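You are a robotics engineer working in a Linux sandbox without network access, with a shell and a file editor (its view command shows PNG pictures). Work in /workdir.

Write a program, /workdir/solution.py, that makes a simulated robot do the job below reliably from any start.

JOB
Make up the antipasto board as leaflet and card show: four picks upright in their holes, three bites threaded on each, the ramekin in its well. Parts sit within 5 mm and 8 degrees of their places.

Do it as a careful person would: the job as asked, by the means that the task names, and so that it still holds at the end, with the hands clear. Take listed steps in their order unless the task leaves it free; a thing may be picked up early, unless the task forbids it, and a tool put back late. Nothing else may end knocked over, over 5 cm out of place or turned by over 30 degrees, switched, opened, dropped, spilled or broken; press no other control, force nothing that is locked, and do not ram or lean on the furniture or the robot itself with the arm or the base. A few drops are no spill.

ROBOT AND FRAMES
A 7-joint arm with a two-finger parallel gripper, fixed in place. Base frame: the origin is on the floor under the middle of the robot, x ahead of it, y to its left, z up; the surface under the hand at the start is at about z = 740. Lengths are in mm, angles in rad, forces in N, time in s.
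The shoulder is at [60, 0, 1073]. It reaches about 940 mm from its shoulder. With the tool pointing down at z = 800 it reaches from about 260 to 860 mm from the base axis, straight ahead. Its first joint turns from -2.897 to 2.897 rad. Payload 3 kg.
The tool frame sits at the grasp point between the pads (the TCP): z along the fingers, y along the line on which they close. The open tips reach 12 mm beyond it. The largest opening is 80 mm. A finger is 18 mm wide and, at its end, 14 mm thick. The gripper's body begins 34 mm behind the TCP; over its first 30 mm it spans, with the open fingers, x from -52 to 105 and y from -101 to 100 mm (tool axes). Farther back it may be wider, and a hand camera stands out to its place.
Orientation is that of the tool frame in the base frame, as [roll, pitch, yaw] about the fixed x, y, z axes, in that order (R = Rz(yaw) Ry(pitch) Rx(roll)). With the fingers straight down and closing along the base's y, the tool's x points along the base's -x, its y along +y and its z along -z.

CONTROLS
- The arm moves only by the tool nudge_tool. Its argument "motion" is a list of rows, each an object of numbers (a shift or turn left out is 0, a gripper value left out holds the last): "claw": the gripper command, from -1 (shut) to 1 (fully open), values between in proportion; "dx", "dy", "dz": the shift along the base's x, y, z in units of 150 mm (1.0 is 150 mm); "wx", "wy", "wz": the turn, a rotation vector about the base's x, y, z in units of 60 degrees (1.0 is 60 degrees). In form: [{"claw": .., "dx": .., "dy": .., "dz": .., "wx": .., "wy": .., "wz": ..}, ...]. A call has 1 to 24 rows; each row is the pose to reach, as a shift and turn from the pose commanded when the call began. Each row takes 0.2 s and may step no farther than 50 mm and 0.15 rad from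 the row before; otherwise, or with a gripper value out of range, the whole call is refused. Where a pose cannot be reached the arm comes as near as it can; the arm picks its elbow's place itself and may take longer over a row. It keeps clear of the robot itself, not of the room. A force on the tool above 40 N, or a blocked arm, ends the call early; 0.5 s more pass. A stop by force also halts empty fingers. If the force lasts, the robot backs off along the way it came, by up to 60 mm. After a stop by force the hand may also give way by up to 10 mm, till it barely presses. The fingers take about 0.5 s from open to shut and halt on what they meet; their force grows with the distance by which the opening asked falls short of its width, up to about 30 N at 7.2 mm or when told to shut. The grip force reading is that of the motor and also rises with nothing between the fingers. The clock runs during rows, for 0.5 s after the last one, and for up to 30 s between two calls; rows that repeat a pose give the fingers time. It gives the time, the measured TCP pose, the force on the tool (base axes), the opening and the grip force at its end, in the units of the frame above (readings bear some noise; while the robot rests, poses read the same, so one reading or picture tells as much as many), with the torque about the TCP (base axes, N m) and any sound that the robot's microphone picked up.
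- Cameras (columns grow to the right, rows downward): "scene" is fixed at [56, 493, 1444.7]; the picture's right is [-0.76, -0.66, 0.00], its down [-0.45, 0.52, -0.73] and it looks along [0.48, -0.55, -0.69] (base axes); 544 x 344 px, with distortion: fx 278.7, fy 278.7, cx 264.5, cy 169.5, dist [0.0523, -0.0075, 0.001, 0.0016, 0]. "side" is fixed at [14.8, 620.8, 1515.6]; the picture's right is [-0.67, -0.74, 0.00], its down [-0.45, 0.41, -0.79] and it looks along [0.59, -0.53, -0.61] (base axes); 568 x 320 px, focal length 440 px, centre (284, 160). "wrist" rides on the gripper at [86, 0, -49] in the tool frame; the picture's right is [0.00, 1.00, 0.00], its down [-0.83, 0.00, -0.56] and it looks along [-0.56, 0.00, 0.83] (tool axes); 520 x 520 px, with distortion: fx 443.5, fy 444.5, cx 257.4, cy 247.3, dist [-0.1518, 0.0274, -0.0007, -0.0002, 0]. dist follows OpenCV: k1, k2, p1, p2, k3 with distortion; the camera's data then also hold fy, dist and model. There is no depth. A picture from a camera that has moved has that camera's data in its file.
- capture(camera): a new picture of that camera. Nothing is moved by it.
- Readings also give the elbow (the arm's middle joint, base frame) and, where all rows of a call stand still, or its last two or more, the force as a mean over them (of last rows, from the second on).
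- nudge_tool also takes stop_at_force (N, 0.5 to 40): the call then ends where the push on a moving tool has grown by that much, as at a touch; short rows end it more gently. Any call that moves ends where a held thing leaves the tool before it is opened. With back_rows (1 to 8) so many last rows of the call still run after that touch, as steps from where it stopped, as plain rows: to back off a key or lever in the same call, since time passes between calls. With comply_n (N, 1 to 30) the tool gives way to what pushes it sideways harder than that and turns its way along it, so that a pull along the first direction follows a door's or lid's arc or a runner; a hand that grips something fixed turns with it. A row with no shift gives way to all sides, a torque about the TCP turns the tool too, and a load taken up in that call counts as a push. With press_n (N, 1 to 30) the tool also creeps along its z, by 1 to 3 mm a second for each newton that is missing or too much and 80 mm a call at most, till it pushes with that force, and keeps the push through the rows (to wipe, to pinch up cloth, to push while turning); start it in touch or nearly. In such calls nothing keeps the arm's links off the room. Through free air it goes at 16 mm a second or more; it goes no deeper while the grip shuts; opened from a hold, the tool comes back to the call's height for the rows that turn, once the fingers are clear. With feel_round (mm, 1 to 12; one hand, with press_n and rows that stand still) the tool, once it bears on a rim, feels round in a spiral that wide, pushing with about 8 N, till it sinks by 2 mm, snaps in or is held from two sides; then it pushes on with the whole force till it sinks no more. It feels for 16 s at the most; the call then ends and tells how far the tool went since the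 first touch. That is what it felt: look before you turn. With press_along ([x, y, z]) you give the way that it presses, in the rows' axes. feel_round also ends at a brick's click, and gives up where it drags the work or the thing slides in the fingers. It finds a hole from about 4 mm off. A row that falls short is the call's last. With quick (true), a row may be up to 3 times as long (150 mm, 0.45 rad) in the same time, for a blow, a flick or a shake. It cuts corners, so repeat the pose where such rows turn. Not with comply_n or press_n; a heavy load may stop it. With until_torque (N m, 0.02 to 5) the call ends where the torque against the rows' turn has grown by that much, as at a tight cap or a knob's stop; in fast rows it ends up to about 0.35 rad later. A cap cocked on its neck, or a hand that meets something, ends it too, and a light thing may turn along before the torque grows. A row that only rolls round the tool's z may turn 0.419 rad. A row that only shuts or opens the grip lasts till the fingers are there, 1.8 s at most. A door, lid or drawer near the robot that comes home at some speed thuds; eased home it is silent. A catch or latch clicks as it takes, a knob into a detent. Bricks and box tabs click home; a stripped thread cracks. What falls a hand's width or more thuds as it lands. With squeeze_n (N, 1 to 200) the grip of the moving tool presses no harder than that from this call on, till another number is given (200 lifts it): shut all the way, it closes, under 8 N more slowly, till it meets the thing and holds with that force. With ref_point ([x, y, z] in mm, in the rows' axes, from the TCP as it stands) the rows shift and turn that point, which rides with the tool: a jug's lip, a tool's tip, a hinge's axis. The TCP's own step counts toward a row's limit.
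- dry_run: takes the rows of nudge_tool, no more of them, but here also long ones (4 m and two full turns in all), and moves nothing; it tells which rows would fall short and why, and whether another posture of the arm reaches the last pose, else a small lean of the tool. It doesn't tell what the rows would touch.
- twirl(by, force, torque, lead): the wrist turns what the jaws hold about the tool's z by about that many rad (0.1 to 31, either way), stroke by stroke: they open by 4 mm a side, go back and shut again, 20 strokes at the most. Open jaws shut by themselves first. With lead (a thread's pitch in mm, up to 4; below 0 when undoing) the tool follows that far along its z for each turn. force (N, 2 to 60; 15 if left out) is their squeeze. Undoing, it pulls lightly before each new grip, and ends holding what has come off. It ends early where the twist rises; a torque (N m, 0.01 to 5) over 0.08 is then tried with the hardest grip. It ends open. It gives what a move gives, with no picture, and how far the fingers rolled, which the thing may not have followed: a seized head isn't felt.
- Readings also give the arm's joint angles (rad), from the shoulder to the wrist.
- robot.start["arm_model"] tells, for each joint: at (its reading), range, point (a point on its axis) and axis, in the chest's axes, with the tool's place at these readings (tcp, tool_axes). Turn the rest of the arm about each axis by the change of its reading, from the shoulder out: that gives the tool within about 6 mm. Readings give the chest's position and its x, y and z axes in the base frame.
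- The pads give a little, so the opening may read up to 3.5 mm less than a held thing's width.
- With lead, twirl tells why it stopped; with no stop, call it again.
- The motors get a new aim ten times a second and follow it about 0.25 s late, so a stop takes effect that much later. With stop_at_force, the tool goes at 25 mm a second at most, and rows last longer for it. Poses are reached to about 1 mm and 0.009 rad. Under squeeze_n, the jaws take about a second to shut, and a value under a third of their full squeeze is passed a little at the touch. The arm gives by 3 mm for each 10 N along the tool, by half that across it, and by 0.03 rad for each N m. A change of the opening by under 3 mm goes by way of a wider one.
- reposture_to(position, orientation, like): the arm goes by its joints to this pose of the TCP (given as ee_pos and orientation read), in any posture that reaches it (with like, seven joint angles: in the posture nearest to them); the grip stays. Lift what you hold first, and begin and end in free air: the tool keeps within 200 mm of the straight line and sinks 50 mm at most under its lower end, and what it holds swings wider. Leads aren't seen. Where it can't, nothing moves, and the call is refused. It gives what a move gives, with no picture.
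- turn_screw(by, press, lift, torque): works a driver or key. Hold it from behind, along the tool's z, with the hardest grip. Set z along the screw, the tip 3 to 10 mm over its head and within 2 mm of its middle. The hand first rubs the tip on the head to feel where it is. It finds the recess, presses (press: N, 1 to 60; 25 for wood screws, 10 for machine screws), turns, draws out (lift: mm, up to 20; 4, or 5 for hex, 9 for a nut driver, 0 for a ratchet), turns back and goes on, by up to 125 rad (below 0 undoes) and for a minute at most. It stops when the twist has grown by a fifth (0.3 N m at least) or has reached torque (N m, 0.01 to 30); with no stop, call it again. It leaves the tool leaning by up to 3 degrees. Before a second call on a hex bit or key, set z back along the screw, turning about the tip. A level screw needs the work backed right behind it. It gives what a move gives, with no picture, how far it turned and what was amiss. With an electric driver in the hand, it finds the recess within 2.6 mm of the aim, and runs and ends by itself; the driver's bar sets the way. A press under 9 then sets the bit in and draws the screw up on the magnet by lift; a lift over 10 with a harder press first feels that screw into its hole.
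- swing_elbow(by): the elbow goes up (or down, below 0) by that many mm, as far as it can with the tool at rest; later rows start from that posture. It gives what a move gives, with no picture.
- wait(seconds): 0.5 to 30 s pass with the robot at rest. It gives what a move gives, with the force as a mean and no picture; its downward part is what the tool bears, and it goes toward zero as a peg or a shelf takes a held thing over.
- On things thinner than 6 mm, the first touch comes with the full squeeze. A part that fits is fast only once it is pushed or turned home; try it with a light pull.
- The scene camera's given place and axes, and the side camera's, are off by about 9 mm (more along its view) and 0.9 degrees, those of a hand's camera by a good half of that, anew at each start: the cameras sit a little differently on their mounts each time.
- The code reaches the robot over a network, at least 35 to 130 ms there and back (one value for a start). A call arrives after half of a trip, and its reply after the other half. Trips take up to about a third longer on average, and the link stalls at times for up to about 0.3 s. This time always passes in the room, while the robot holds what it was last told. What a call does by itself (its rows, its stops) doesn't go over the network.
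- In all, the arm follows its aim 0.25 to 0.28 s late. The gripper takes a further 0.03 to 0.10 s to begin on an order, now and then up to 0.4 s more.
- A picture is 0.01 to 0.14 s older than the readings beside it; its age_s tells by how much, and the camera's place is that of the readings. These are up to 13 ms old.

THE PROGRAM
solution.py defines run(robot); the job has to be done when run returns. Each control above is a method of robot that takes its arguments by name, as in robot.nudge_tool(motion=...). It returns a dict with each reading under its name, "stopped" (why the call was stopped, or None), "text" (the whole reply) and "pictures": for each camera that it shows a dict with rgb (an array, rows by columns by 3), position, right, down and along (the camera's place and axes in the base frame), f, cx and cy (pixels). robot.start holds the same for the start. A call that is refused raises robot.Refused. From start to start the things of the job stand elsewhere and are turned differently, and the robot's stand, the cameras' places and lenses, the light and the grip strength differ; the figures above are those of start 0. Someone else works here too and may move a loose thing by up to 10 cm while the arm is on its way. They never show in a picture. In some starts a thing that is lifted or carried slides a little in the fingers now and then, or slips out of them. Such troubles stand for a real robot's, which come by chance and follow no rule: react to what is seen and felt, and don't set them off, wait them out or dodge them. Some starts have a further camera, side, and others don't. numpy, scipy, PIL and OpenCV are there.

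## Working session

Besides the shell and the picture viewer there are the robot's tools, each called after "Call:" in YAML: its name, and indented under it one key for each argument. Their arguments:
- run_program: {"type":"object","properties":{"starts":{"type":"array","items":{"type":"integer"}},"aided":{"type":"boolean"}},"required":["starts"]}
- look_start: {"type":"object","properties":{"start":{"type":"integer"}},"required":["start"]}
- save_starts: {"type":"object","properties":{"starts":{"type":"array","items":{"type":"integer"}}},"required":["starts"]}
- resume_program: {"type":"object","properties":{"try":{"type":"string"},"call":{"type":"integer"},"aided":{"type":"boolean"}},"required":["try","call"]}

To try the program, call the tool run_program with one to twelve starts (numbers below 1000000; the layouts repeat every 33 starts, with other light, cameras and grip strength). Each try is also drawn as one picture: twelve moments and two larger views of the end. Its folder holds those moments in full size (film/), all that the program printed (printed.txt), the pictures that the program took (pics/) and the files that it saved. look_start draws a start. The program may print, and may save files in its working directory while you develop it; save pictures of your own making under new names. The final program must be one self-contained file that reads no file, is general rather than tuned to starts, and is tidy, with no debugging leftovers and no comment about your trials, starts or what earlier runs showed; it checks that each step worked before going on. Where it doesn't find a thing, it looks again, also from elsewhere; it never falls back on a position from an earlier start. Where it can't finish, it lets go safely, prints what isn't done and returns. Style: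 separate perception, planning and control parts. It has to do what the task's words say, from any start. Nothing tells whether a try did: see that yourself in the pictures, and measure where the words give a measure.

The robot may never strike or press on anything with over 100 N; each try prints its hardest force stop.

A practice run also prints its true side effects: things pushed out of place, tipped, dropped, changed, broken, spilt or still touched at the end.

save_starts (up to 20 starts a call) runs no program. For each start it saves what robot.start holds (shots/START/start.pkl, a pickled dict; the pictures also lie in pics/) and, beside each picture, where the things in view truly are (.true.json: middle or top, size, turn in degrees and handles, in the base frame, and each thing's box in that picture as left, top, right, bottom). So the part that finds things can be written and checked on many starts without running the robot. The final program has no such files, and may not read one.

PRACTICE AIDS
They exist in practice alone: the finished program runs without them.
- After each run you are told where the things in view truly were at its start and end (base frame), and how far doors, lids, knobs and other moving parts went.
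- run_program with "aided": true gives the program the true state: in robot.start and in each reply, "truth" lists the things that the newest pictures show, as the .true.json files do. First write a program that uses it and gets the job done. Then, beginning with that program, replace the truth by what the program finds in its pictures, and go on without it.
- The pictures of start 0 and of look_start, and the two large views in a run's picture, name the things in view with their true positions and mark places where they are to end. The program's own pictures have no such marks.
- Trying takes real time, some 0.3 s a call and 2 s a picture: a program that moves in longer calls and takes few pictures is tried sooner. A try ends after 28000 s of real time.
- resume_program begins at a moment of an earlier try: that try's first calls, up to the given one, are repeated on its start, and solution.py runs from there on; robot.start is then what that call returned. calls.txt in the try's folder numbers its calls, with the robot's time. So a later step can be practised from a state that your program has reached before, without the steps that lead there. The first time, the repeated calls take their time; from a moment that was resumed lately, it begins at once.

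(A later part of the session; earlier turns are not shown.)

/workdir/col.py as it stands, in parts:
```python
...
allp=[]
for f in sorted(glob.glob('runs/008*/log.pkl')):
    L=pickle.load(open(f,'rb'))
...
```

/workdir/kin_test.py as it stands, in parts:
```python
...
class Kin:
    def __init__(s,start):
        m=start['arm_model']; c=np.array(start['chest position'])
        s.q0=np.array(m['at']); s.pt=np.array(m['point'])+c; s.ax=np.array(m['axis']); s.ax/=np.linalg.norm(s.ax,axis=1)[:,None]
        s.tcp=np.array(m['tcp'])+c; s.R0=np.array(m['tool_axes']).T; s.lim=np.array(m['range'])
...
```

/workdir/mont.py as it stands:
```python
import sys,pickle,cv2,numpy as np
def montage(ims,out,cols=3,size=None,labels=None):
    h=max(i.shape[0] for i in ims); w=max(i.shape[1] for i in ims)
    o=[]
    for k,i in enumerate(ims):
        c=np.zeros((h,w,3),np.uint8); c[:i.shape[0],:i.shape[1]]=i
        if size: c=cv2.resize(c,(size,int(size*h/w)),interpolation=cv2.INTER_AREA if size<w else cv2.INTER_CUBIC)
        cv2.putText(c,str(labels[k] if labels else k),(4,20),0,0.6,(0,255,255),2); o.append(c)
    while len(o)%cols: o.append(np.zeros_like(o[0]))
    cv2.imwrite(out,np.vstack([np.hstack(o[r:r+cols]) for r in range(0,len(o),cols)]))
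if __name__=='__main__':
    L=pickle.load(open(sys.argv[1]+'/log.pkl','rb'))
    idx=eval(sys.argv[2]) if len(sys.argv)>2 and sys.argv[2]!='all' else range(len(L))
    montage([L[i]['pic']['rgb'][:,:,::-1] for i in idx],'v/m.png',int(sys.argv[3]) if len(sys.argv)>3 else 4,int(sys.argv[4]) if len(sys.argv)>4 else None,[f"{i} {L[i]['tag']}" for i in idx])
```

View /workdir/v/m.png

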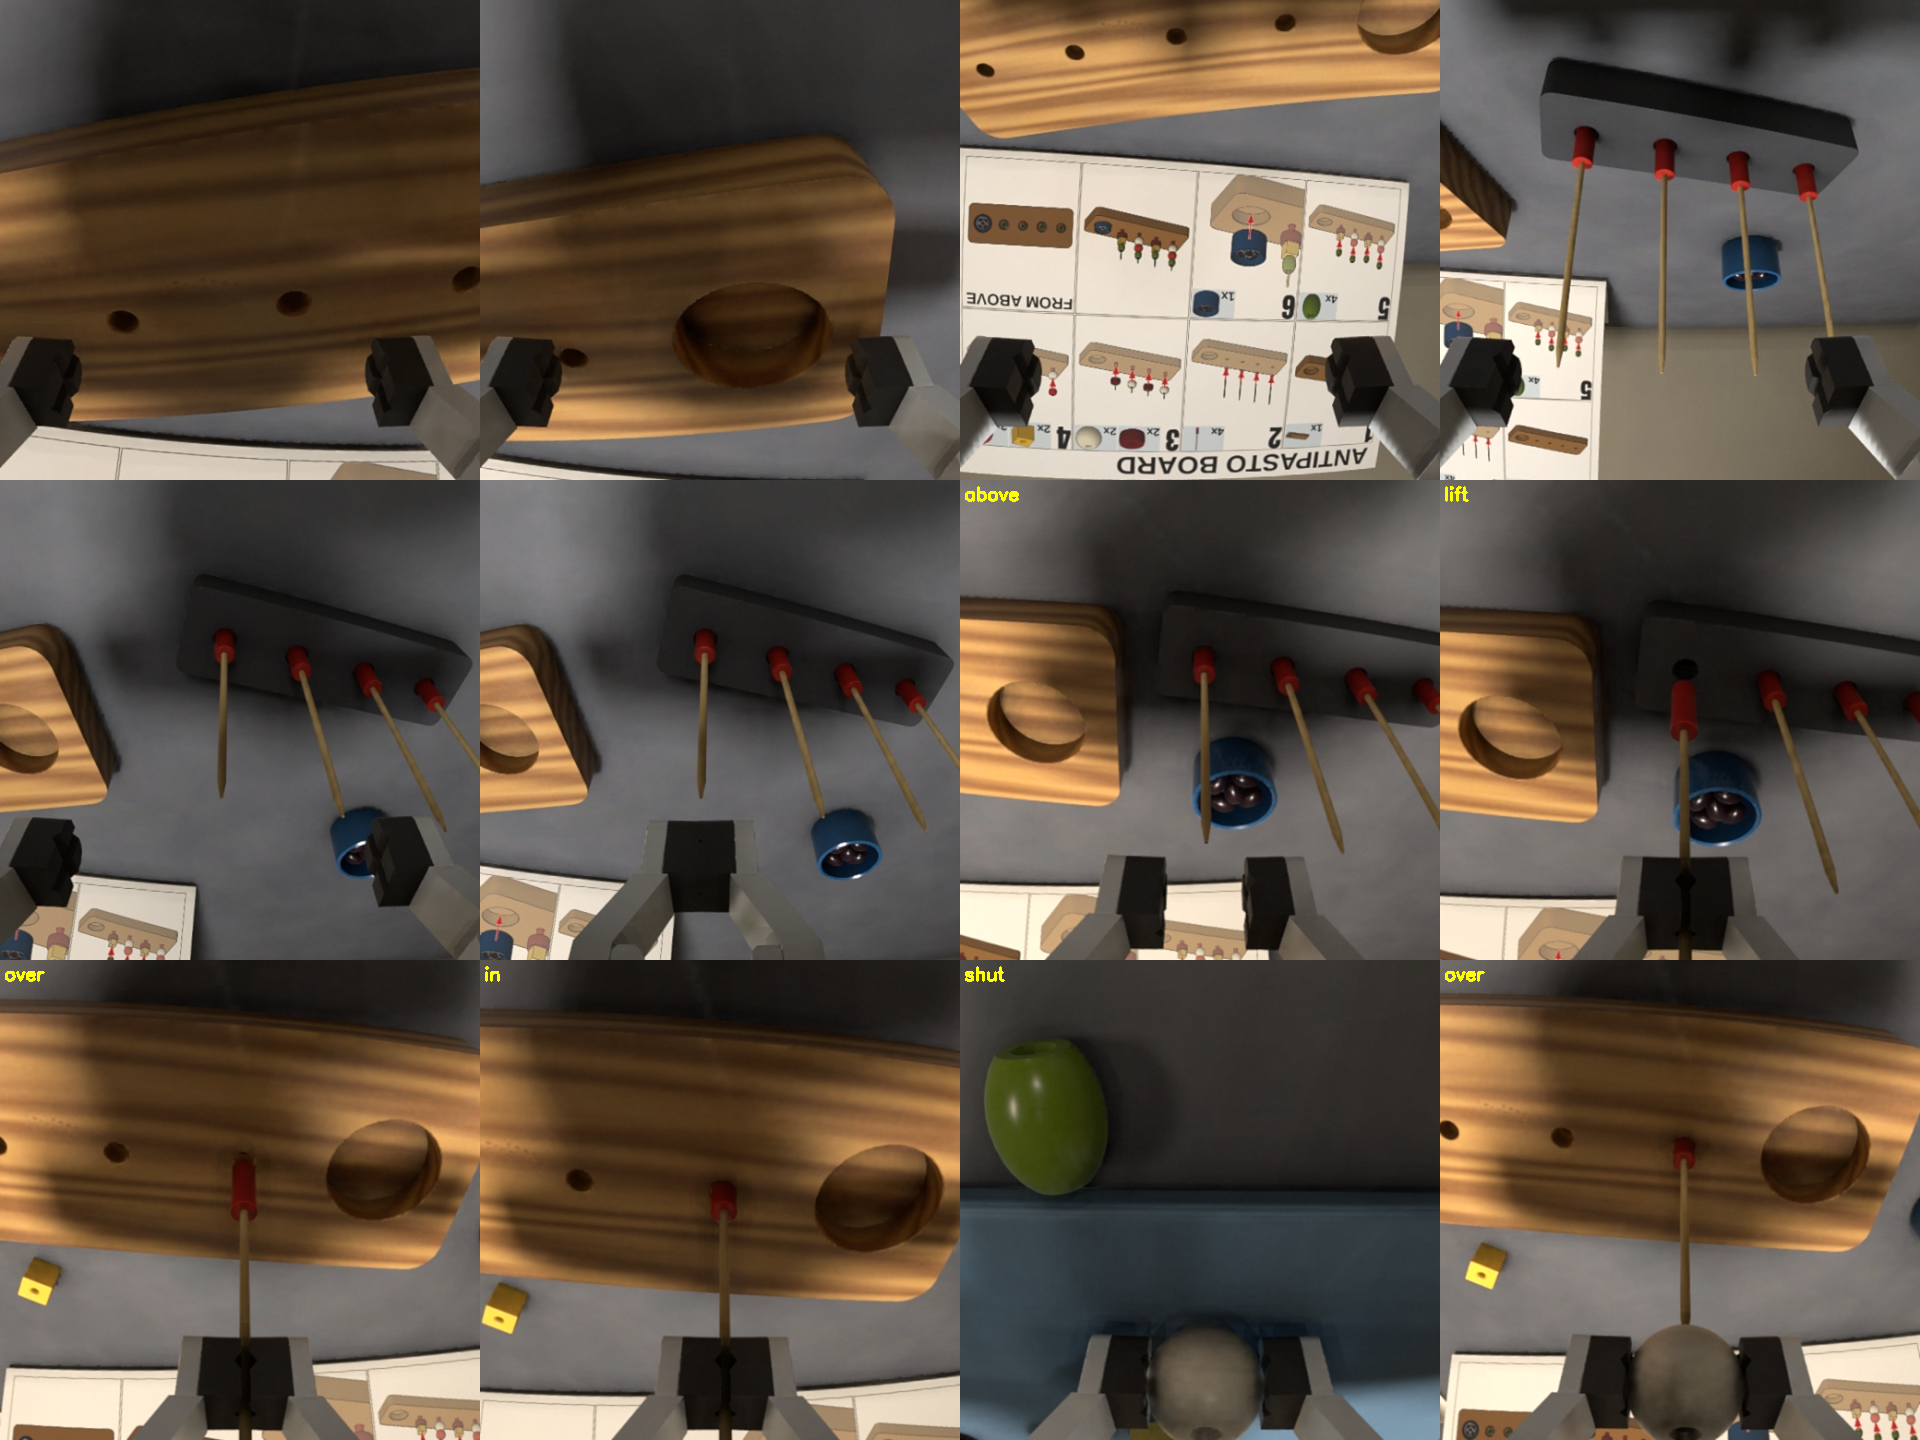

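```bash
cd /workdir && python3 -c "
import pickle,json,numpy as np
S=pickle.load(open('shots/0/start.pkl','rb')); print(S.keys()); print(S['arm_model']); print({k:v for k,v in S['pictures']['wrist'].items() if k!='rgb'})
print(set(tuple(pickle.load(open(f'shots/{s}/start.pkl','rb'))['chest position']) for s in range(40)))
print(set(tuple(t['foot_top_z'])+tuple(t['size']) for s in range(40) for t in (lambda T:T if isinstance(T,list) else T['things'])(json.load(open(f'shots/{s}/pics/000_scene.true.json'))) if 'board' in t['name']))
"
cat > src/p0_model.py <<'E'
"""Makes up the antipasto board: four picks, three bites on each, then the ramekin.

The file has five parts: the model of the things, perception, planning, control and the job.
Lengths are in mm and angles in rad. A pose is a 4 x 4 matrix in the robot's base frame.
"""
from dataclasses import dataclass, field
from itertools import product

import cv2
import numpy as np
from scipy import ndimage
from scipy.spatial.transform import Rotation

# ======================================================================================
# Model: geometry helpers and the shapes of the things
# ======================================================================================

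UP = np.array([0.0, 0.0, 1.0])


def make_pose(position=(0, 0, 0), turn=(0, 0, 0)):
    """Pose from a position and a rotation vector."""
    pose = np.eye(4)
    pose[:3, :3] = Rotation.from_rotvec(np.array(turn, float)).as_matrix()
    pose[:3, 3] = position
    return pose


def yawed(yaw, position=(0, 0, 0)):
    return make_pose(position, (0, 0, yaw))


def shifted(pose, shift):
    """The pose, moved along the base axes."""
    return make_pose(shift) @ pose


def along_axis(position, axis, spin=0.0):
    """Pose whose z is the given axis and whose y is level before the spin."""
    heading = np.arctan2(axis[1], axis[0])
    tilt = np.arctan2(np.hypot(axis[0], axis[1]), axis[2])
    return yawed(heading, position) @ make_pose(turn=(0, tilt, 0)) @ yawed(spin)


def transform(pose, points):
    """Maps n points by one pose or by a stack of poses."""
    return points @ np.swapaxes(pose[..., :3, :3], -1, -2) + pose[..., None, :3, 3]


def inverse(pose):
    return np.linalg.inv(pose)


def norm(vectors):
    return np.linalg.norm(vectors, axis=-1)


def wrap(angle):
    return (angle + np.pi) % (2 * np.pi) - np.pi


def tilt_of(pose):
    """Angle between the pose's z line and the vertical."""
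    return np.arccos(np.clip(np.abs(pose[..., 2, 2]), 0, 1))


def turn_between(first, second):
    """Rotation vector, in base axes, from one pose to another."""
    return Rotation.from_matrix(second[..., :3, :3] @ np.swapaxes(first[..., :3, :3], -1, -2)).as_rotvec()


def revolved(profile, x=0.0):
    """Points on the circles of a list of (radius, height), about an upright axis at x."""
    angles = np.linspace(0, 2 * np.pi, 36, endpoint=False)
    return np.array([(x + r * np.cos(a), r * np.sin(a), z) for r, z in profile for a in angles])


def barrel(radius, pole_radius, height):
    """Points on an ellipsoid whose poles are cut flat."""
    last = np.arccos(pole_radius / radius)
    latitudes = np.linspace(-last, last, 15)
    return revolved(zip(radius * np.cos(latitudes), height / 2 * np.sin(latitudes) / np.sin(last)))


def slab(length, width, bottom, top, corner=0.0):
    """Points round a box with rounded upright edges."""
    angles = np.linspace(0, np.pi / 2, 7)
    return np.array([(sx * (length / 2 - corner + corner * np.cos(a)), sy * (width / 2 - corner + corner * np.sin(a)), z)
                     for sx, sy, z, a in product((-1, 1), (-1, 1), (bottom, top), angles)])


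@dataclass(eq=False)
class Patch:
    """A convex piece of one colour. A hole shows only from the side that `facing` (z, +-1) names."""
    points: np.ndarray
    colour: str
    facing: int = 0


@dataclass(eq=False)
class Kind:
    """A sort of loose thing, with its middle at the origin and its axis along z."""
    name: str
    colour: str
    width: float
    height: float
    patches: list
    balls: np.ndarray           # spheres (x, y, z, radius) that cover it
    squeeze: float = 15.0
    square: bool = False


def bite(name, colour, width, height, body, bulk, square=False):
    bores = [Patch(revolved([(BORE_RADIUS, side * height / 2)]), "hole", side) for side in (1, -1)]
    return Kind(name, colour, width, height, [Patch(body, colour)] + bores, np.array([[0, 0, 0, bulk]]), square=square)


BORE_RADIUS = 3.4
MOZZARELLA = bite("mozzarella", "white", 28, 25, barrel(14, 6.3, 25), 14.5)
TOMATO = bite("tomato", "red", 26, 24, barrel(13, 6, 24), 13.5)
OLIVE = bite("olive", "green", 20, 25, barrel(10, 5.5, 25), 12.0)
SALAMI = bite("salami", "red", 32, 16, revolved([(16, -8), (16, 8)]), 17.0)
CHEESE = bite("cheese", "yellow", 20, 20, slab(20, 20, -10, 10), 14.5, square=True)
BITES = (MOZZARELLA, TOMATO, OLIVE, SALAMI, CHEESE)

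FOOT_LENGTH = 32.0
PICK = Kind("pick", "red", 3, 125,
            [Patch(revolved([(5, -62.5), (5, -30.5)]), "red"),
             Patch(revolved([(1.5, -30.5), (1.5, 54), (0.4, 62.5)]), "wood")],
            np.array([[0, 0, z, 5.5 if z < -30 else 2.5] for z in np.linspace(-58, 60.5, 21)]), squeeze=200.0)
RAMEKIN = Kind("ramekin", "blue", 52, 34, [Patch(revolved([(26, -17), (26, 17)]), "blue")],
               np.array([[*point, 9.5] for point in revolved([(17.5, -9), (17.5, 10)])[::3]]), squeeze=200.0)

# What the card shows on each pick, bottom bite first, from the far end of the board to the well.
RECIPE = ((MOZZARELLA, TOMATO, OLIVE), (SALAMI, CHEESE, OLIVE)) * 2

TABLE_Z = 740.0

# Furniture has its origin in the middle of its top face. The board's x points to the well.
BOARD_SIZE = np.array([320.0, 119.0, 32.0])
HOLE_X, HOLE_RADIUS, HOLE_DEPTH = (-125.0, -67.0, -9.0, 49.0), 5.3, 18.0
WELL_X, WELL_RADIUS, WELL_DEPTH = 115.0, 27.3, 20.0
BOARD_BODY = Patch(slab(*BOARD_SIZE[:2], -BOARD_SIZE[2], 0, corner=14), "wood")
BOARD_HOLES = [Patch(revolved([(HOLE_RADIUS, 0)], x), "hole", 1) for x in HOLE_X]
BOARD_WELL = Patch(revolved([(WELL_RADIUS, 0)], WELL_X), "rim", 1)

PREP_SIZE = np.array([230.0, 185.0, 10.0])
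PREP_BODY = Patch(slab(*PREP_SIZE[:2], -PREP_SIZE[2], 0), "blue")

# The pick stand, as one block round each of its sockets.
SOCKET_SIZE, SOCKET_DEPTH = np.array([54.0, 54.0, 22.0]), 12.0

# Leaflet and card are tents. Their origin is the middle of the front foot; x points behind them.
PANEL_SIZES, PANEL_LEAN = ((420.0, 297.0), (260.0, 184.0)), 0.436


def panel_face(width, length):
    back, top = length * np.sin(PANEL_LEAN), length * np.cos(PANEL_LEAN)
    return np.array([(s * back, y, s * top) for s in np.linspace(0, 1, 12) for y in np.linspace(-width / 2, width / 2, 12)])


# The hand as boxes (lowest corner, highest corner) in the tool frame.
HAND_BODY = np.array([
    [(-21, -101, -100), (21, 101, -34)],    # palm
    [(-52, -24, -100), (-20, 24, -44)],     # lug on its back
    [(20, -15, -110), (70, 15, -68)],       # camera bracket
    [(66, -16, -92), (108, 16, -48)],       # camera
    [(-46, -46, -160), (46, 46, -98)],      # flange
], float)
FINGER_REACH = 12.0


def finger_boxes(opening):
    half = opening / 2
    right = np.array([[(-9, half, -9), (9, half + 16, FINGER_REACH)], [(-10.5, half + 6, -34), (10.5, half + 27, -9)]])
    left = np.sort(right * [1, -1, 1], axis=1)
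    return np.concatenate([right, left])


def box_corners(box):
    return np.array(list(product(*np.transpose(box))))


@dataclass(eq=False)
class Thing:
    """A loose thing that has been seen, and how often it has since been looked for in vain."""
    kind: Kind
    pose: np.ndarray
    missed: int = 0
    failures: int = 0

    @property
    def position(self):
        return self.pose[:3, 3]


@dataclass(eq=False)
class Slot:
    """A place in the finished board. Its pose is in the board's frame."""
    kind: Kind
    pose: np.ndarray
    label: str
    filled: bool = False


def leaflet_steps():
    """The places to fill, step by step: picks, bottom bites, middle bites, olives, ramekin."""
    steps = [[Slot(PICK, make_pose((x, 0, PICK.height / 2 - HOLE_DEPTH)), f"pick {i + 1}") for i, x in enumerate(HOLE_X)]]
    for level in range(3):
        steps.append([])
        for i, (x, stack) in enumerate(zip(HOLE_X, RECIPE)):
            z = FOOT_LENGTH - HOLE_DEPTH + sum(kind.height for kind in stack[:level]) + stack[level].height / 2
            steps[-1].append(Slot(stack[level], make_pose((x, 0, z)), f"{stack[level].name} on pick {i + 1}"))
    return steps + [[Slot(RAMEKIN, make_pose((WELL_X, 0, RAMEKIN.height / 2 - WELL_DEPTH)), "ramekin in its well")]]


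@dataclass(eq=False)
class World:
    """What is known of the table."""
    steps: list = field(default_factory=leaflet_steps)
    board: np.ndarray = None
    prep: np.ndarray = None
    panels: list = field(default_factory=list)      # (pose, size)
    sockets: list = field(default_factory=list)     # where picks have stood in the stand
    things: list = field(default_factory=list)

    @property
    def slots(self):
        return [slot for step in self.steps for slot in step]

    def placed(self):
        return [Thing(slot.kind, self.board @ slot.pose) for slot in self.slots if slot.filled]

    def support_z(self, position):
        """Height of the surface under a point."""
        for pose, size in ((self.board, BOARD_SIZE), (self.prep, PREP_SIZE)):
            if pose is not None and np.all(np.abs(transform(inverse(pose), position[None])[0, :2]) < size[:2] / 2):
                return pose[2, 3]
        return TABLE_Z
E
cat > src/p1_percep.py <<'E'


# ======================================================================================
# Perception: finding things in the wrist camera's pictures and measuring their poses
# ======================================================================================

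LOCKED = 1e-4   # spread of a pose parameter that a fit may not change


class Camera:
    """The wrist camera: its lens, its white balance and its mount on the tool."""

    def __init__(self, picture, tool):
        self.focal = np.array([picture["f"], picture.get("fy", picture["f"])], float)
        self.centre = np.array([picture["cx"], picture["cy"]], float)
        self.dist = np.array(picture.get("dist", np.zeros(5)), float)
        axes = np.column_stack([picture["right"], picture["down"], picture["along"]])
        self.mount = inverse(tool) @ make_pose(picture["position"], Rotation.from_matrix(axes).as_rotvec())
        self.gain = grey_balance(picture["rgb"])
        rows, columns = np.indices(picture["rgb"].shape[:2])
        matrix = np.array([[self.focal[0], 0, self.centre[0]], [0, self.focal[1], self.centre[1]], [0, 0, 1]])
        pixels = np.dstack([columns, rows]).reshape(-1, 1, 2).astype(float)
        flat = cv2.undistortPointsIter(pixels, matrix, self.dist, None, None, (cv2.TERM_CRITERIA_COUNT, 15, 0))
        self.rays = np.dstack([flat.reshape(*rows.shape, 2), np.ones(rows.shape)])

    def project(self, points):
        """Pixels of points in the camera's frame. Points behind it land far outside the picture."""
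        depth = np.maximum(points[..., 2], 1e-3)
        x, y = np.clip(points[..., 0] / depth, -4, 4), np.clip(points[..., 1] / depth, -4, 4)
        k1, k2, p1, p2, k3 = self.dist
        r2 = x * x + y * y
        radial = 1 + r2 * (k1 + r2 * (k2 + r2 * k3))
        bent = (x * radial + 2 * p1 * x * y + p2 * (r2 + 2 * x * x), y * radial + 2 * p2 * x * y + p1 * (r2 + 2 * y * y))
        return np.stack(bent, axis=-1) * self.focal + self.centre


class View:
    """One picture, white-balanced, with the tool pose at which it was taken."""

    def __init__(self, camera, rgb, tool, opening):
        self.camera, self.tool = camera, tool
        self.rgb = cv2.GaussianBlur((rgb * camera.gain).astype(np.float32), (0, 0), 0.6)
        self.free = np.ones(rgb.shape[:2], bool)
        self.free[:3] = self.free[-3:] = self.free[:, :3] = self.free[:, -3:] = False
        for box in finger_boxes(opening):
            self.free &= ~self.cover(transform(tool, box_corners(box + [[-1.5], [1.5]])))

    @property
    def pose(self):
        return self.tool @ self.camera.mount

    def project(self, points):
        return self.camera.project(transform(inverse(self.pose), points))

    def ray(self, pixel):
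        """Unit vector, in base axes, through a pixel."""
        local = cv2.getRectSubPix(self.camera.rays.astype(np.float32), (1, 1), (float(pixel[0]), float(pixel[1])))[0, 0]
        return self.pose[:3, :3] @ local / norm(local)

    def at_height(self, pixel, z):
        ray, eye = self.ray(pixel), self.pose[:3, 3]
        return eye + ray * (z - eye[2]) / min(ray[2], -0.05)

    def scale_at(self, point):
        """Pixels for each mm at a point."""
        return self.camera.focal[0] / norm(point - self.pose[:3, 3])

    def sample(self, image, pixels):
        """Bilinear samples of an image at a two-dimensional array of pixels."""
        return cv2.remap(image, pixels.astype(np.float32), None, cv2.INTER_LINEAR, borderMode=cv2.BORDER_REPLICATE)

    def shows(self, pixels):
        """Which of the pixels lie in the picture and beside the fingers."""
        index = np.clip(np.round(pixels).astype(int), 0, np.array(self.free.shape[::-1]) - 1)
        return self.free[index[..., 1], index[..., 0]]

    def cover(self, points):
        """Mask of the pixels that the convex body of these points covers."""
        mask = np.zeros(self.rgb.shape[:2], np.uint8)
        _, pixels, _ = outline(self, points, 6.0)
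        if len(pixels) > 2:
            cv2.fillPoly(mask, [np.round(pixels).astype(np.int32)], 1)
        return mask > 0


# ---- colours

def chroma(rgb):
    """Log ratios of red and of blue to green; shadows hardly change them."""
    logs = np.log(rgb + 2.0)
    return logs[..., 0] - logs[..., 1], logs[..., 2] - logs[..., 1]


def grey_balance(rgb):
    """Channel gains that make the table, the commonest dull colour in the picture, grey."""
    ratios = np.stack(chroma(cv2.GaussianBlur(rgb, (0, 0), 1.5)[: 2 * len(rgb) // 3: 3, ::3]), axis=-1).reshape(-1, 2)
    cast = np.zeros(2)
    for width in (0.12, 0.08, 0.05, 0.03, 0.03):
        weights = np.exp(-0.5 * (norm(ratios - cast) / width) ** 2) + 1e-12
        cast = weights @ ratios / weights.sum()
    return np.exp([-cast[0], 0.0, -cast[1]])


def ramp(values, zero, one):
    return np.clip((values - zero) / (one - zero), 0, 1)


def likeness(colour, rgb):
    """How much, from 0 to 1, white-balanced pixels look like a named colour."""
    red, blue = chroma(rgb)
    warmth = red / np.maximum(-blue, 0.05)
    if colour == "green":
        return ramp(-blue, 0.25, 0.55) * ramp(warmth, 0.06, -0.04)
    if colour == "yellow":
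        return ramp(-blue, 0.3, 0.6) * ramp(warmth, -0.02, 0.08) * ramp(warmth, 0.38, 0.28)
    if colour == "wood":
        return ramp(-blue, 0.18, 0.36) * ramp(warmth, 0.12, 0.3) * ramp(warmth, 1.5, 1.0)
    if colour == "red":
        return ramp(red, 0.2, 0.45) * ramp(warmth, 1.1, 1.7) * ramp(blue, 0.15, 0.0)
    if colour == "blue":
        return ramp(-red, 0.06, 0.18) * ramp(blue, 0.02, 0.1)
    return ramp(np.abs(red - 0.03), 0.24, 0.12) * ramp(np.abs(blue + 0.1), 0.36, 0.2)


def edge_gate(colour, inside, outside):
    """How well the colours on both sides of a step suit the outline of a patch."""
    darker = (outside.sum(-1) - inside.sum(-1)) / (outside.sum(-1) + inside.sum(-1) + 15)
    if colour == "hole":
        return ramp(darker, 0.02, 0.12)
    if colour == "rim":
        return likeness("wood", outside) * ramp(darker, -0.1, 0.08)
    if colour == "white":
        return likeness(colour, inside) * (1 - 0.7 * likeness(colour, outside) * ramp(darker, -0.06, 0.0))
    return likeness(colour, inside) * (1 - 0.75 * likeness(colour, outside))


# ---- fitting a shape to the edges in pictures

def outline(view, points, spacing):
    """Points evenly spaced round the silhouette of a convex body, their pixels and outward normals."""
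    local = transform(inverse(view.pose), points)
    points, local = points[local[:, 2] > 5], local[local[:, 2] > 5]
    if len(points) < 3:
        return np.zeros((0, 3)), np.zeros((0, 2)), np.zeros((0, 2))
    flat = local[:, :2] / local[:, 2:] * view.camera.focal
    ring = cv2.convexHull(flat.astype(np.float32), returnPoints=False).ravel()
    ring = np.append(ring, ring[0])
    run = np.append(0, np.cumsum(norm(np.diff(flat[ring], axis=0))))
    marks = np.linspace(0, run[-1], int(np.clip(run[-1] / spacing, 12, 600)), endpoint=False)
    spots, ahead = (np.column_stack([np.interp(at, run, axis) for axis in points[ring].T]) for at in (marks, marks + 0.3))
    pixels = view.project(spots)
    tangents = view.project(ahead) - pixels
    return spots, pixels, tangents[:, ::-1] * [1, -1] / (norm(tangents)[:, None] + 1e-9)


def trace(view, patches, pose, reach):
    """Looks across the patches' outlines for their edges, up to `reach` pixels to either side.

    Gives rows of: point on the thing (3), edge pixel (2), normal (2) and the edge's strength.
    """
    found = [np.zeros((0, 8))]
    offsets = np.arange(-reach - 2.5, reach + 2.6, 0.5)
    for patch in patches:
        points = transform(pose, patch.points)
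        sight = view.pose[:3, 3] - points.mean(axis=0)
        if patch.facing and patch.facing * pose[:3, 2] @ sight < 0.3 * norm(sight):
            continue
        spots, pixels, normals = outline(view, points, 2.0 if patch.facing else 4.0)
        seen = view.shows(pixels + 2 * normals) & view.shows(pixels - 2 * normals)
        if not seen.any():
            continue
        spots, pixels, normals = spots[seen], pixels[seen], normals[seen]
        across = pixels[:, None] + normals[:, None] * offsets[:, None]
        profile = view.sample(view.rgb, across)
        step = norm(profile[:, 7:-3] - profile[:, 3:-7]) / (norm(profile).mean(axis=1, keepdims=True) + 15)
        gate = edge_gate(patch.colour, profile[:, :-10], profile[:, 10:]) * view.shows(across[:, 5:-5])
        nearness = np.exp(-0.5 * (offsets[5:-5] / (reach + 2)) ** 2)
        best = np.argmax(step * gate * nearness, axis=1).clip(1, step.shape[1] - 2)
        rows = np.arange(len(best))
        before, peak, after = (step[rows, best + i] for i in (-1, 0, 1))
        fine = np.clip((after - before) / np.maximum(4 * peak - 2 * before - 2 * after, 1e-6), -1, 1)
        edge = pixels + normals * (offsets[5:-5][best] + 0.5 * fine)[:, None]
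        strength = gate[rows, best] * ramp(peak, 0.03, 0.14)
        found.append(np.column_stack([transform(inverse(pose), spots), edge, normals, strength]))
    return np.concatenate(found)


@dataclass(eq=False)
class Fit:
    pose: np.ndarray
    hits: float         # outline points that met their edge
    tried: int          # outline points that were in view

    @property
    def share(self):
        return self.hits / max(self.tried, 12)

    @property
    def merit(self):
        return self.hits - 0.4 * self.tried


def fit(views, patches, pose, spread, reaches=(9, 5, 3, 2), frame=None, mount_spread=None):
    """Moves a shape until its outlines lie on the edges in the views.

    `spread` is the expected error of the pose along and about the axes of `frame` (the pose itself
    if left out). With `mount_spread` the camera's mount is corrected in the same fit.
    """
    camera = views[0].camera
    frame = pose if frame is None else frame
    in_frame, mount = inverse(frame) @ pose, camera.mount
    spread = np.array(list(spread) + list(mount_spread or ()), float)
    loose = np.flatnonzero(spread > LOCKED)
    change = np.zeros(len(spread))

    def pose_at(x):
        return frame @ make_pose(x[:3], x[3:6]) @ in_frame

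    def mount_at(x):
        return mount @ make_pose(x[6:9], x[9:]) if mount_spread else mount

    def misfit(x, edges):
        shape, eye = pose_at(x), mount_at(x)
        return np.concatenate([((camera.project(transform(inverse(view.tool @ eye) @ shape, e[:, :3])) - e[:, 3:5])
                                * e[:, 5:7]).sum(axis=1) for view, e in zip(views, edges)])

    for reach in reaches:
        edges = [trace(view, patches, pose_at(change), reach) for view in views]
        strength = np.concatenate(edges)[:, 7]
        errors = misfit(change, edges)
        if not len(loose):
            continue
        slopes = np.column_stack([(misfit(change + 1e-4 * np.eye(len(spread))[i], edges) - errors) / 1e-4 for i in loose])
        step = np.zeros(len(loose))
        for scale in (reach, reach / 2, reach / 3, reach / 3):
            weighted = slopes.T * strength / (1 + ((errors + slopes @ step) / scale) ** 2) / (0.6 + reach / 4) ** 2
            prior = spread[loose] ** -2
            step = -np.linalg.solve(weighted @ slopes + np.diag(prior), weighted @ errors + prior * change[loose])
        change[loose] += step
        errors = errors + slopes @ step
        camera.mount = mount_at(change)
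    return Fit(pose_at(change), float(strength @ np.exp(-0.5 * (errors / 1.2) ** 2)), len(errors))


# ---- the furniture: boards, leaflet and card

MAP_CELL, MAP_REACH = 4.0, 1100.0
MAP_POINTS = np.stack(np.meshgrid(np.arange(-300, MAP_REACH, MAP_CELL), np.arange(-MAP_REACH, MAP_REACH, MAP_CELL)), axis=-1)


def ground_map(views, z, feature):
    """The mean of a feature of the views on a level plane; 0 where no view shows it."""
    points = np.dstack([MAP_POINTS, np.full(MAP_POINTS.shape[:2], z)])
    total, weight = np.zeros((2,) + points.shape[:2], np.float32)
    for view in views:
        pixels = view.project(points)
        central = view.shows(pixels) * np.exp(-(norm(pixels - view.camera.centre) / 150) ** 2) * (norm(MAP_POINTS) < MAP_REACH)
        total += central * view.sample(feature(view).astype(np.float32), pixels)
        weight += central
    return total / (weight + 1e-6)


def best_match(ground, areas, yaws, allowed=None):
    """Best place and yaw of a pattern of weighted rectangles (x0, x1, y0, y1, weight) on a map."""
    half = int(max(np.hypot(max(abs(a[0]), abs(a[1])), max(abs(a[2]), abs(a[3]))) for a in areas) / MAP_CELL) + 1
    grid_x, grid_y = np.meshgrid(*[np.arange(-half, half + 1) * MAP_CELL] * 2)
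    best = (-np.inf, None, 0.0)
    for yaw in yaws:
        x, y = np.cos(yaw) * grid_x + np.sin(yaw) * grid_y, np.cos(yaw) * grid_y - np.sin(yaw) * grid_x
        masks = [((x >= x0) & (x < x1) & (y >= y0) & (y < y1), weight) for x0, x1, y0, y1, weight in areas]
        score = cv2.filter2D(ground, -1, sum(weight * mask / mask.sum() for mask, weight in masks).astype(np.float32))
        if allowed:
            score[~allowed(yaw)] = -np.inf
        cell = np.unravel_index(np.argmax(score), score.shape)
        best = max(best, (score[cell], MAP_POINTS[cell], yaw), key=lambda match: match[0])
    return best


def level_spread(shift, yaw):
    return (shift, shift, LOCKED, LOCKED, LOCKED, yaw)


def find_slab(views, body, size):
    """Pose of the top of a board that lies on the table, or None."""
    top = TABLE_Z + size[2]
    ground = ground_map(views, top, lambda view: likeness(body.colour, view.rgb))
    x, y = size[:2] / 2
    areas = [(-x, x, -y, y, 1.0)] + [(*sides, -0.25) for sides in ((x + 12, x + 40, -y, y), (-x - 40, -x - 12, -y, y),
                                                                  (-x, x, y + 12, y + 40), (-x, x, -y - 40, -y - 12))]
    score, place, yaw = best_match(ground, areas, np.arange(0, np.pi, 0.07))
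    if score < 0.5:
        return None
    return fit(views, [body], yawed(yaw, (*place, top)), level_spread(20, 0.1), (20, 12, 6, 3)).pose


def find_board(views):
    """Pose of the wooden board, turned so that its x points to the well, or None."""
    pose = find_slab(views, BOARD_BODY, BOARD_SIZE)
    if pose is None:
        return None
    ways = [pose, pose @ yawed(np.pi)]
    return max(ways, key=lambda way: sum(fit([view], BOARD_HOLES + [BOARD_WELL], way, level_spread(3, 0.01), (5, 3, 2)).hits
                                         for view in views))


def whiteness(view):
    """Log brightness of the weakest channel above that of the table: high on paper alone."""
    weakest = np.log(view.rgb.min(axis=2) + 5)
    grey = view.free & (np.hypot(*chroma(view.rgb)) < 0.06)
    level = np.percentile(weakest[grey], 60) if grey.sum() > 2000 else np.median(weakest)
    return np.clip(weakest - level, 0, 0.8)


def find_panels(views):
    """Leaflet and card, found by the straight foot of their front faces."""
    ground = ground_map(views, TABLE_Z, whiteness)
    bearing = np.arctan2(MAP_POINTS[..., 1], MAP_POINTS[..., 0])
    panels = []
    for size in PANEL_SIZES:
        y = size[0] / 2
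        areas = [(0, 10, -y, y, 0.6), (10, 90, -y, y, 0.6), (-20, -3, -y, y, -0.8),
                 (0, 16, y + 4, y + 28, -0.2), (0, 16, -y - 28, -y - 4, -0.2)]
        score, place, yaw = best_match(ground, areas, np.arange(-1.6, 1.9, 0.04), lambda a: np.abs(wrap(bearing - a)) < 1.0)
        if score > 0.15:
            face = Patch(panel_face(*size), "white")
            pose = fit(views, [face], yawed(yaw, (*place, TABLE_Z)), level_spread(8, 0.04), (8, 5, 3)).pose
            panels.append((pose, size))
            local = (MAP_POINTS - pose[:2, 3]) @ pose[:2, :2]
            ground[(local[..., 0] > -10) & (np.abs(local[..., 1]) < y + 5)] = 0
    return panels


def calibrate(views, board):
    """Corrects the camera's mount and the board's pose together, on the board's holes."""
    fit_mount = (6, 6, 6, 0.012, 0.012, 0.012)
    rough = fit(views, [BOARD_BODY], board, level_spread(15, 0.05), (24, 14, 8, 4), mount_spread=fit_mount)
    return fit(views, BOARD_HOLES + [BOARD_WELL], rough.pose, level_spread(3, 0.02), (5, 3, 2, 2), mount_spread=fit_mount)


# ---- loose things

def blob_radius(kind):
    """Radius of the largest circle within the coloured part of a thing."""
    return {PICK: 5.0, SALAMI: 14.0, CHEESE: 11.5}.get(kind, kind.width / 2)


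def resting_pose(kind, view, pixel, world):
    """Pose of an upright thing whose coloured part is centred on a pixel."""
    if kind is PICK:
        foot_z = TABLE_Z + SOCKET_SIZE[2] - SOCKET_DEPTH
        return make_pose((*view.at_height(pixel, foot_z + 22)[:2], foot_z + kind.height / 2))
    place = view.at_height(pixel, TABLE_Z + 8 + kind.height / 2)
    return make_pose(view.at_height(pixel, world.support_z(place) + kind.height / 2))


def colour_mask(view, colour, scale):
    """Pixels of a colour, with specks, glints and bores filled in."""
    smooth = cv2.GaussianBlur(view.rgb, (0, 0), max(0.5, 0.7 * scale))
    mask = likeness(colour, smooth) > 0.5
    if colour == "white":
        bright = np.log(smooth.min(axis=2) + 5)
        kernel = np.ones((int(38 * scale),) * 2, np.uint8)
        mask &= bright - cv2.morphologyEx(cv2.blur(bright, (5, 5)), cv2.MORPH_OPEN, kernel) > 0.3
        mask &= chroma(smooth)[1] < -0.03
    if colour == "blue":
        mask &= chroma(smooth)[0] < -0.33
    return mask


def spot_things(view, world):
    """The loose things that a view shows, each with a rough pose."""
    open_ground = view.free.copy()
    for pose, (width, length) in world.panels:
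        face = panel_face(width + 8, length)
        open_ground &= ~view.cover(transform(pose, np.vstack([face, face[:12] + (2 * face[-1, 0], 0, 0)])))
    for thing in world.placed():
        open_ground &= ~view.cover(transform(thing.pose, thing.kind.patches[0].points * 1.15))
    scale = view.scale_at(view.at_height(view.camera.centre, TABLE_Z + 15))
    things = []
    for colour in ("green", "yellow", "red", "white", "blue"):
        mask = (colour_mask(view, colour, scale) & open_ground).astype(np.uint8)
        gap = int((16 if colour == "blue" else 2.5) * scale) | 1
        mask = cv2.morphologyEx(mask, cv2.MORPH_CLOSE, cv2.getStructuringElement(cv2.MORPH_ELLIPSE, (gap, gap)))
        depth = cv2.distanceTransform(ndimage.binary_fill_holes(mask).astype(np.uint8), cv2.DIST_L2, 5)
        rows, columns = np.indices(depth.shape)
        for _ in range(25):
            row, column = np.unravel_index(np.argmax(depth), depth.shape)
            radius = depth[row, column]
            if radius < 2.0:
                break
            distance = np.hypot(rows - row, columns - column)
            blob = (distance < 1.6 * radius + 1) & (depth > 0)
            pixel = np.array([columns[blob].mean(), rows[blob].mean()])
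            depth[distance < 1.9 * radius + 2] = 0
            kind = name_blob(view, colour, pixel, radius, distance)
            if kind:
                things.append(Thing(kind, resting_pose(kind, view, pixel, world)))
    return [thing for thing in things if 200 < norm(thing.position[:2]) < 1020]


def name_blob(view, colour, pixel, radius, distance):
    """The kind of thing that a blob of a colour and an inner radius (pixels) is, or None."""
    size = radius / view.scale_at(view.at_height(pixel, TABLE_Z + 18))
    core, ring = view.rgb[distance <= 0.8 * radius], view.rgb[(distance > 1.7 * radius) & (distance < 2.2 * radius + 1)]
    if colour == "red":
        kind = PICK if size < 7.8 else TOMATO if chroma(core.mean(axis=0))[0] > 1.05 else SALAMI
    else:
        kind = {"green": OLIVE, "yellow": CHEESE, "white": MOZZARELLA, "blue": RAMEKIN}[colour]
    if not 0.6 < size / blob_radius(kind) < 1.5:
        return None
    if kind is MOZZARELLA and np.percentile(core.min(axis=1), 70) < 1.45 * np.percentile(ring.min(axis=1), 70):
        return None
    return kind
E
cat > dev.py <<'E'
import pickle,glob,numpy as np,cv2,time,sys
from mont import montage
exec(''.join(open(f).read() for f in sorted(glob.glob('/workdir/src/p*.py'))))
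np.set_printoptions(precision=2,suppress=True,linewidth=200)
def T_of(l):
    T=np.eye(4); T[:3,:3]=l['R']; T[:3,3]=l['p']; return T
def load(run):
    L=[l for l in pickle.load(open(f'runs/{run}/log.pkl','rb')) if l['cam']=='wrist']
    s=int(run.split('start')[1])
    try: S=pickle.load(open(f'shots/{s}/start.pkl','rb')); cam=Camera(S['pictures']['wrist'],make_pose(S['ee_pos'],Rotation.from_euler('xyz',S['orientation']).as_rotvec()))
    except FileNotFoundError: cam=Camera(L[0]['pic'],T_of(L[0]))
    return L,cam,[View(cam,l['pic']['rgb'],T_of(l),l['last']['opening']) for l in L]
def canvas(v,z=1,gain=1.5):
    im=(v.rgb[:,:,::-1]*gain*(0.6+0.4*v.free[...,None])).clip(0,255).astype(np.uint8); return cv2.resize(im,None,fx=z,fy=z,interpolation=cv2.INTER_CUBIC)
def draw(im,v,patches,pose,z=1,col=(0,255,255),sp=4):
    for p in patches:
        P=transform(pose,p.points); s=v.pose[:3,3]-P.mean(0)
        if p.facing and p.facing*pose[:3,2]@s<0.1*norm(s): continue
        for u in outline(v,P,sp)[1]:
            if abs(u).max()<2000: cv2.circle(im,(int((u[0]+.5)*z),int((u[1]+.5)*z)),0 if z<2 else 1,col,-1)
E
cat > t1.py <<'E'
from dev import *
ims=[];lab=[]
for f in sorted(glob.glob('runs/008*')):
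    L,cam,V=load(f[5:]); t0=time.time(); V=V[1:]
    w=World(); w.board=find_board(V); w.prep=find_slab(V,PREP_BODY,PREP_SIZE); w.panels=find_panels(V); t1=time.time()
    truth={(t['name'],*t['centre']):t for l in L for t in (l['truth'] or [])}
    b=[t for t in truth.values() if 'board' in t['name']][0]
    fp=[];seen={k:0 for k in truth}; errs=[]
    for i,v in enumerate(V):
        im=canvas(v)
        draw(im,v,[BOARD_BODY,BOARD_WELL]+BOARD_HOLES,w.board); draw(im,v,[PREP_BODY],w.prep)
        for p,s in w.panels: draw(im,v,[Patch(panel_face(*s),'white')],p,col=(255,0,255))
        for t in spot_things(v,w):
            d,k=min([(norm(t.position[:2]-k[1:3]),k) for k in truth if t.kind.name in k[0]],default=(999,0))
            ok=d<16
            if ok: seen[k]+=1; errs.append(d)
            else: fp.append((i,t.kind.name,t.position[:2].round().tolist()))
            u=v.project(t.position[None])[0].astype(int); cv2.putText(im,t.kind.name[:3],(int(u[0])+8,int(u[1])),0,.5,(0,255,0) if ok else (0,0,255),1)
        ims.append(im); lab.append(f'{f[9:]} {i}')
    print(f[9:],'%.1f %.1f s'%(t1-t0,time.time()-t1),'board',w.board[:2,3]-b['centre'][:2],'%.1f'%np.degrees(wrap(np.arctan2(w.board[1,0],w.board[0,0])-np.radians(b['yaw']))),'panels',len(w.panels),'err %.1f'%max(errs),'missed',[k for k,n in seen.items() if not n and 'board' not in k[0]],'fp',fp)
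pickle.dump((ims,lab),open('v/ims.pkl','wb'))
E
python3 t1.py
```

```text
dict_keys(['stopped', 'text', 'time_s', 'ee_pos', 'orientation', 'wrist_force', 'ft_torque', 'opening', 'gripper_force', 'joint angles', 'elbow', 'chest position', 'chest axes', 'pictures', 'arm_model'])
{'at': [0.1302, -0.4002, -0.83898, 2.47889, -0.35901, 0.96936, -0.4585], 'range': [[-2.86234, 2.86234], [-1.72788, 1.72788], [-2.86234, 2.86234], [0.10472, 3.03687], [-2.86234, 2.86234], [-0.57596, 3.12414], [-3.64774, 2.07694]], 'point': [[60.0, 0.0, 0.0], [60.0, 0.0, 0.0], [-62.1, -16.0, 291.0], [-3.7, -70.2, 312.5], [306.5, -255.7, 158.9], [306.5, -255.7, 158.9], [385.4, -294.6, 51.9]], 'axis': [[0.0, 0.0, 1.0], [-0.1298, 0.9915, 0.0], [-0.3862, -0.0506, 0.921], [0.5927, 0.7515, 0.2898], [0.7394, -0.3649, -0.5659], [0.4426, 0.8967, 0.0002], [0.0, 0.0002, -1.0]], 'slides': [False, False, False, False, False, False, False], 'tcp': [385.4, -294.6, -48.1], 'tool_axes': [[-1.0, 0.0, 0.0], [0.0, 1.0, 0.0002], [0.0, 0.0002, -1.0]]}
{'position': array([ 298.9, -294.2, 1074.3]), 'right': array([ 1.6e-03,  1.0e+00, -7.0e-04]), 'down': array([ 0.8271, -0.0009,  0.5621]), 'along': array([ 0.5621, -0.0015, -0.8271]), 'f': 443.5, 'cx': 257.4, 'cy': 247.3, 'fy': 444.5, 'dist': array([-0.1518,  0.0274, -0.0007, -0.0002,  0.    ]), 'model': 'radial', 'age_s': 0.096}
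{(0.1, -0.1, 1072.8), (0.0, -0.0, 1072.8), (0.1, 0.0, 1073.0), (0.1, 0.1, 1073.1), (-0.2, 0.1, 1073.1), (-0.1, 0.0, 1073.0), (0.0, 0.2, 1072.9), (0.0, 0.1, 1073.0), (-0.2, -0.1, 1072.9), (0.1, 0.0, 1073.2), (-0.3, -0.1, 1073.1), (0.2, 0.0, 1072.8), (0.0, -0.0, 1072.9), (-0.1, -0.1, 1073.1), (0.1, 0.1, 1073.2), (0.0, -0.1, 1073.0), (-0.0, -0.0, 1073.1), (-0.2, 0.2, 1073.0), (-0.1, 0.0, 1072.9), (0.0, 0.1, 1072.9), (-0.1, -0.1, 1073.0), (-0.0, -0.2, 1072.9), (-0.0, -0.1, 1073.2), (-0.1, 0.2, 1073.2), (-0.0, -0.1, 1072.8), (-0.0, -0.0, 1073.0), (-0.1, -0.0, 1073.1)}
{(740.0, 772.0, 320.0, 119.0, 32.0), (740.0, 750.0, 235.0, 190.0, 10.0)}Traceback (most recent call last):
  File "/workdir/t1.py", line 4, in <module>
    L,cam,V=load(f[5:]); t0=time.time(); V=V[1:]
            ~~~~^^^^^^^
  File "/workdir/dev.py", line 12, in load
    return L,cam,[View(cam,l['pic']['rgb'],T_of(l),l['last']['opening']) for l in L]
                                                   ~~~~~~~~~^^^^^^^^^^^
KeyError: 'opening'
```

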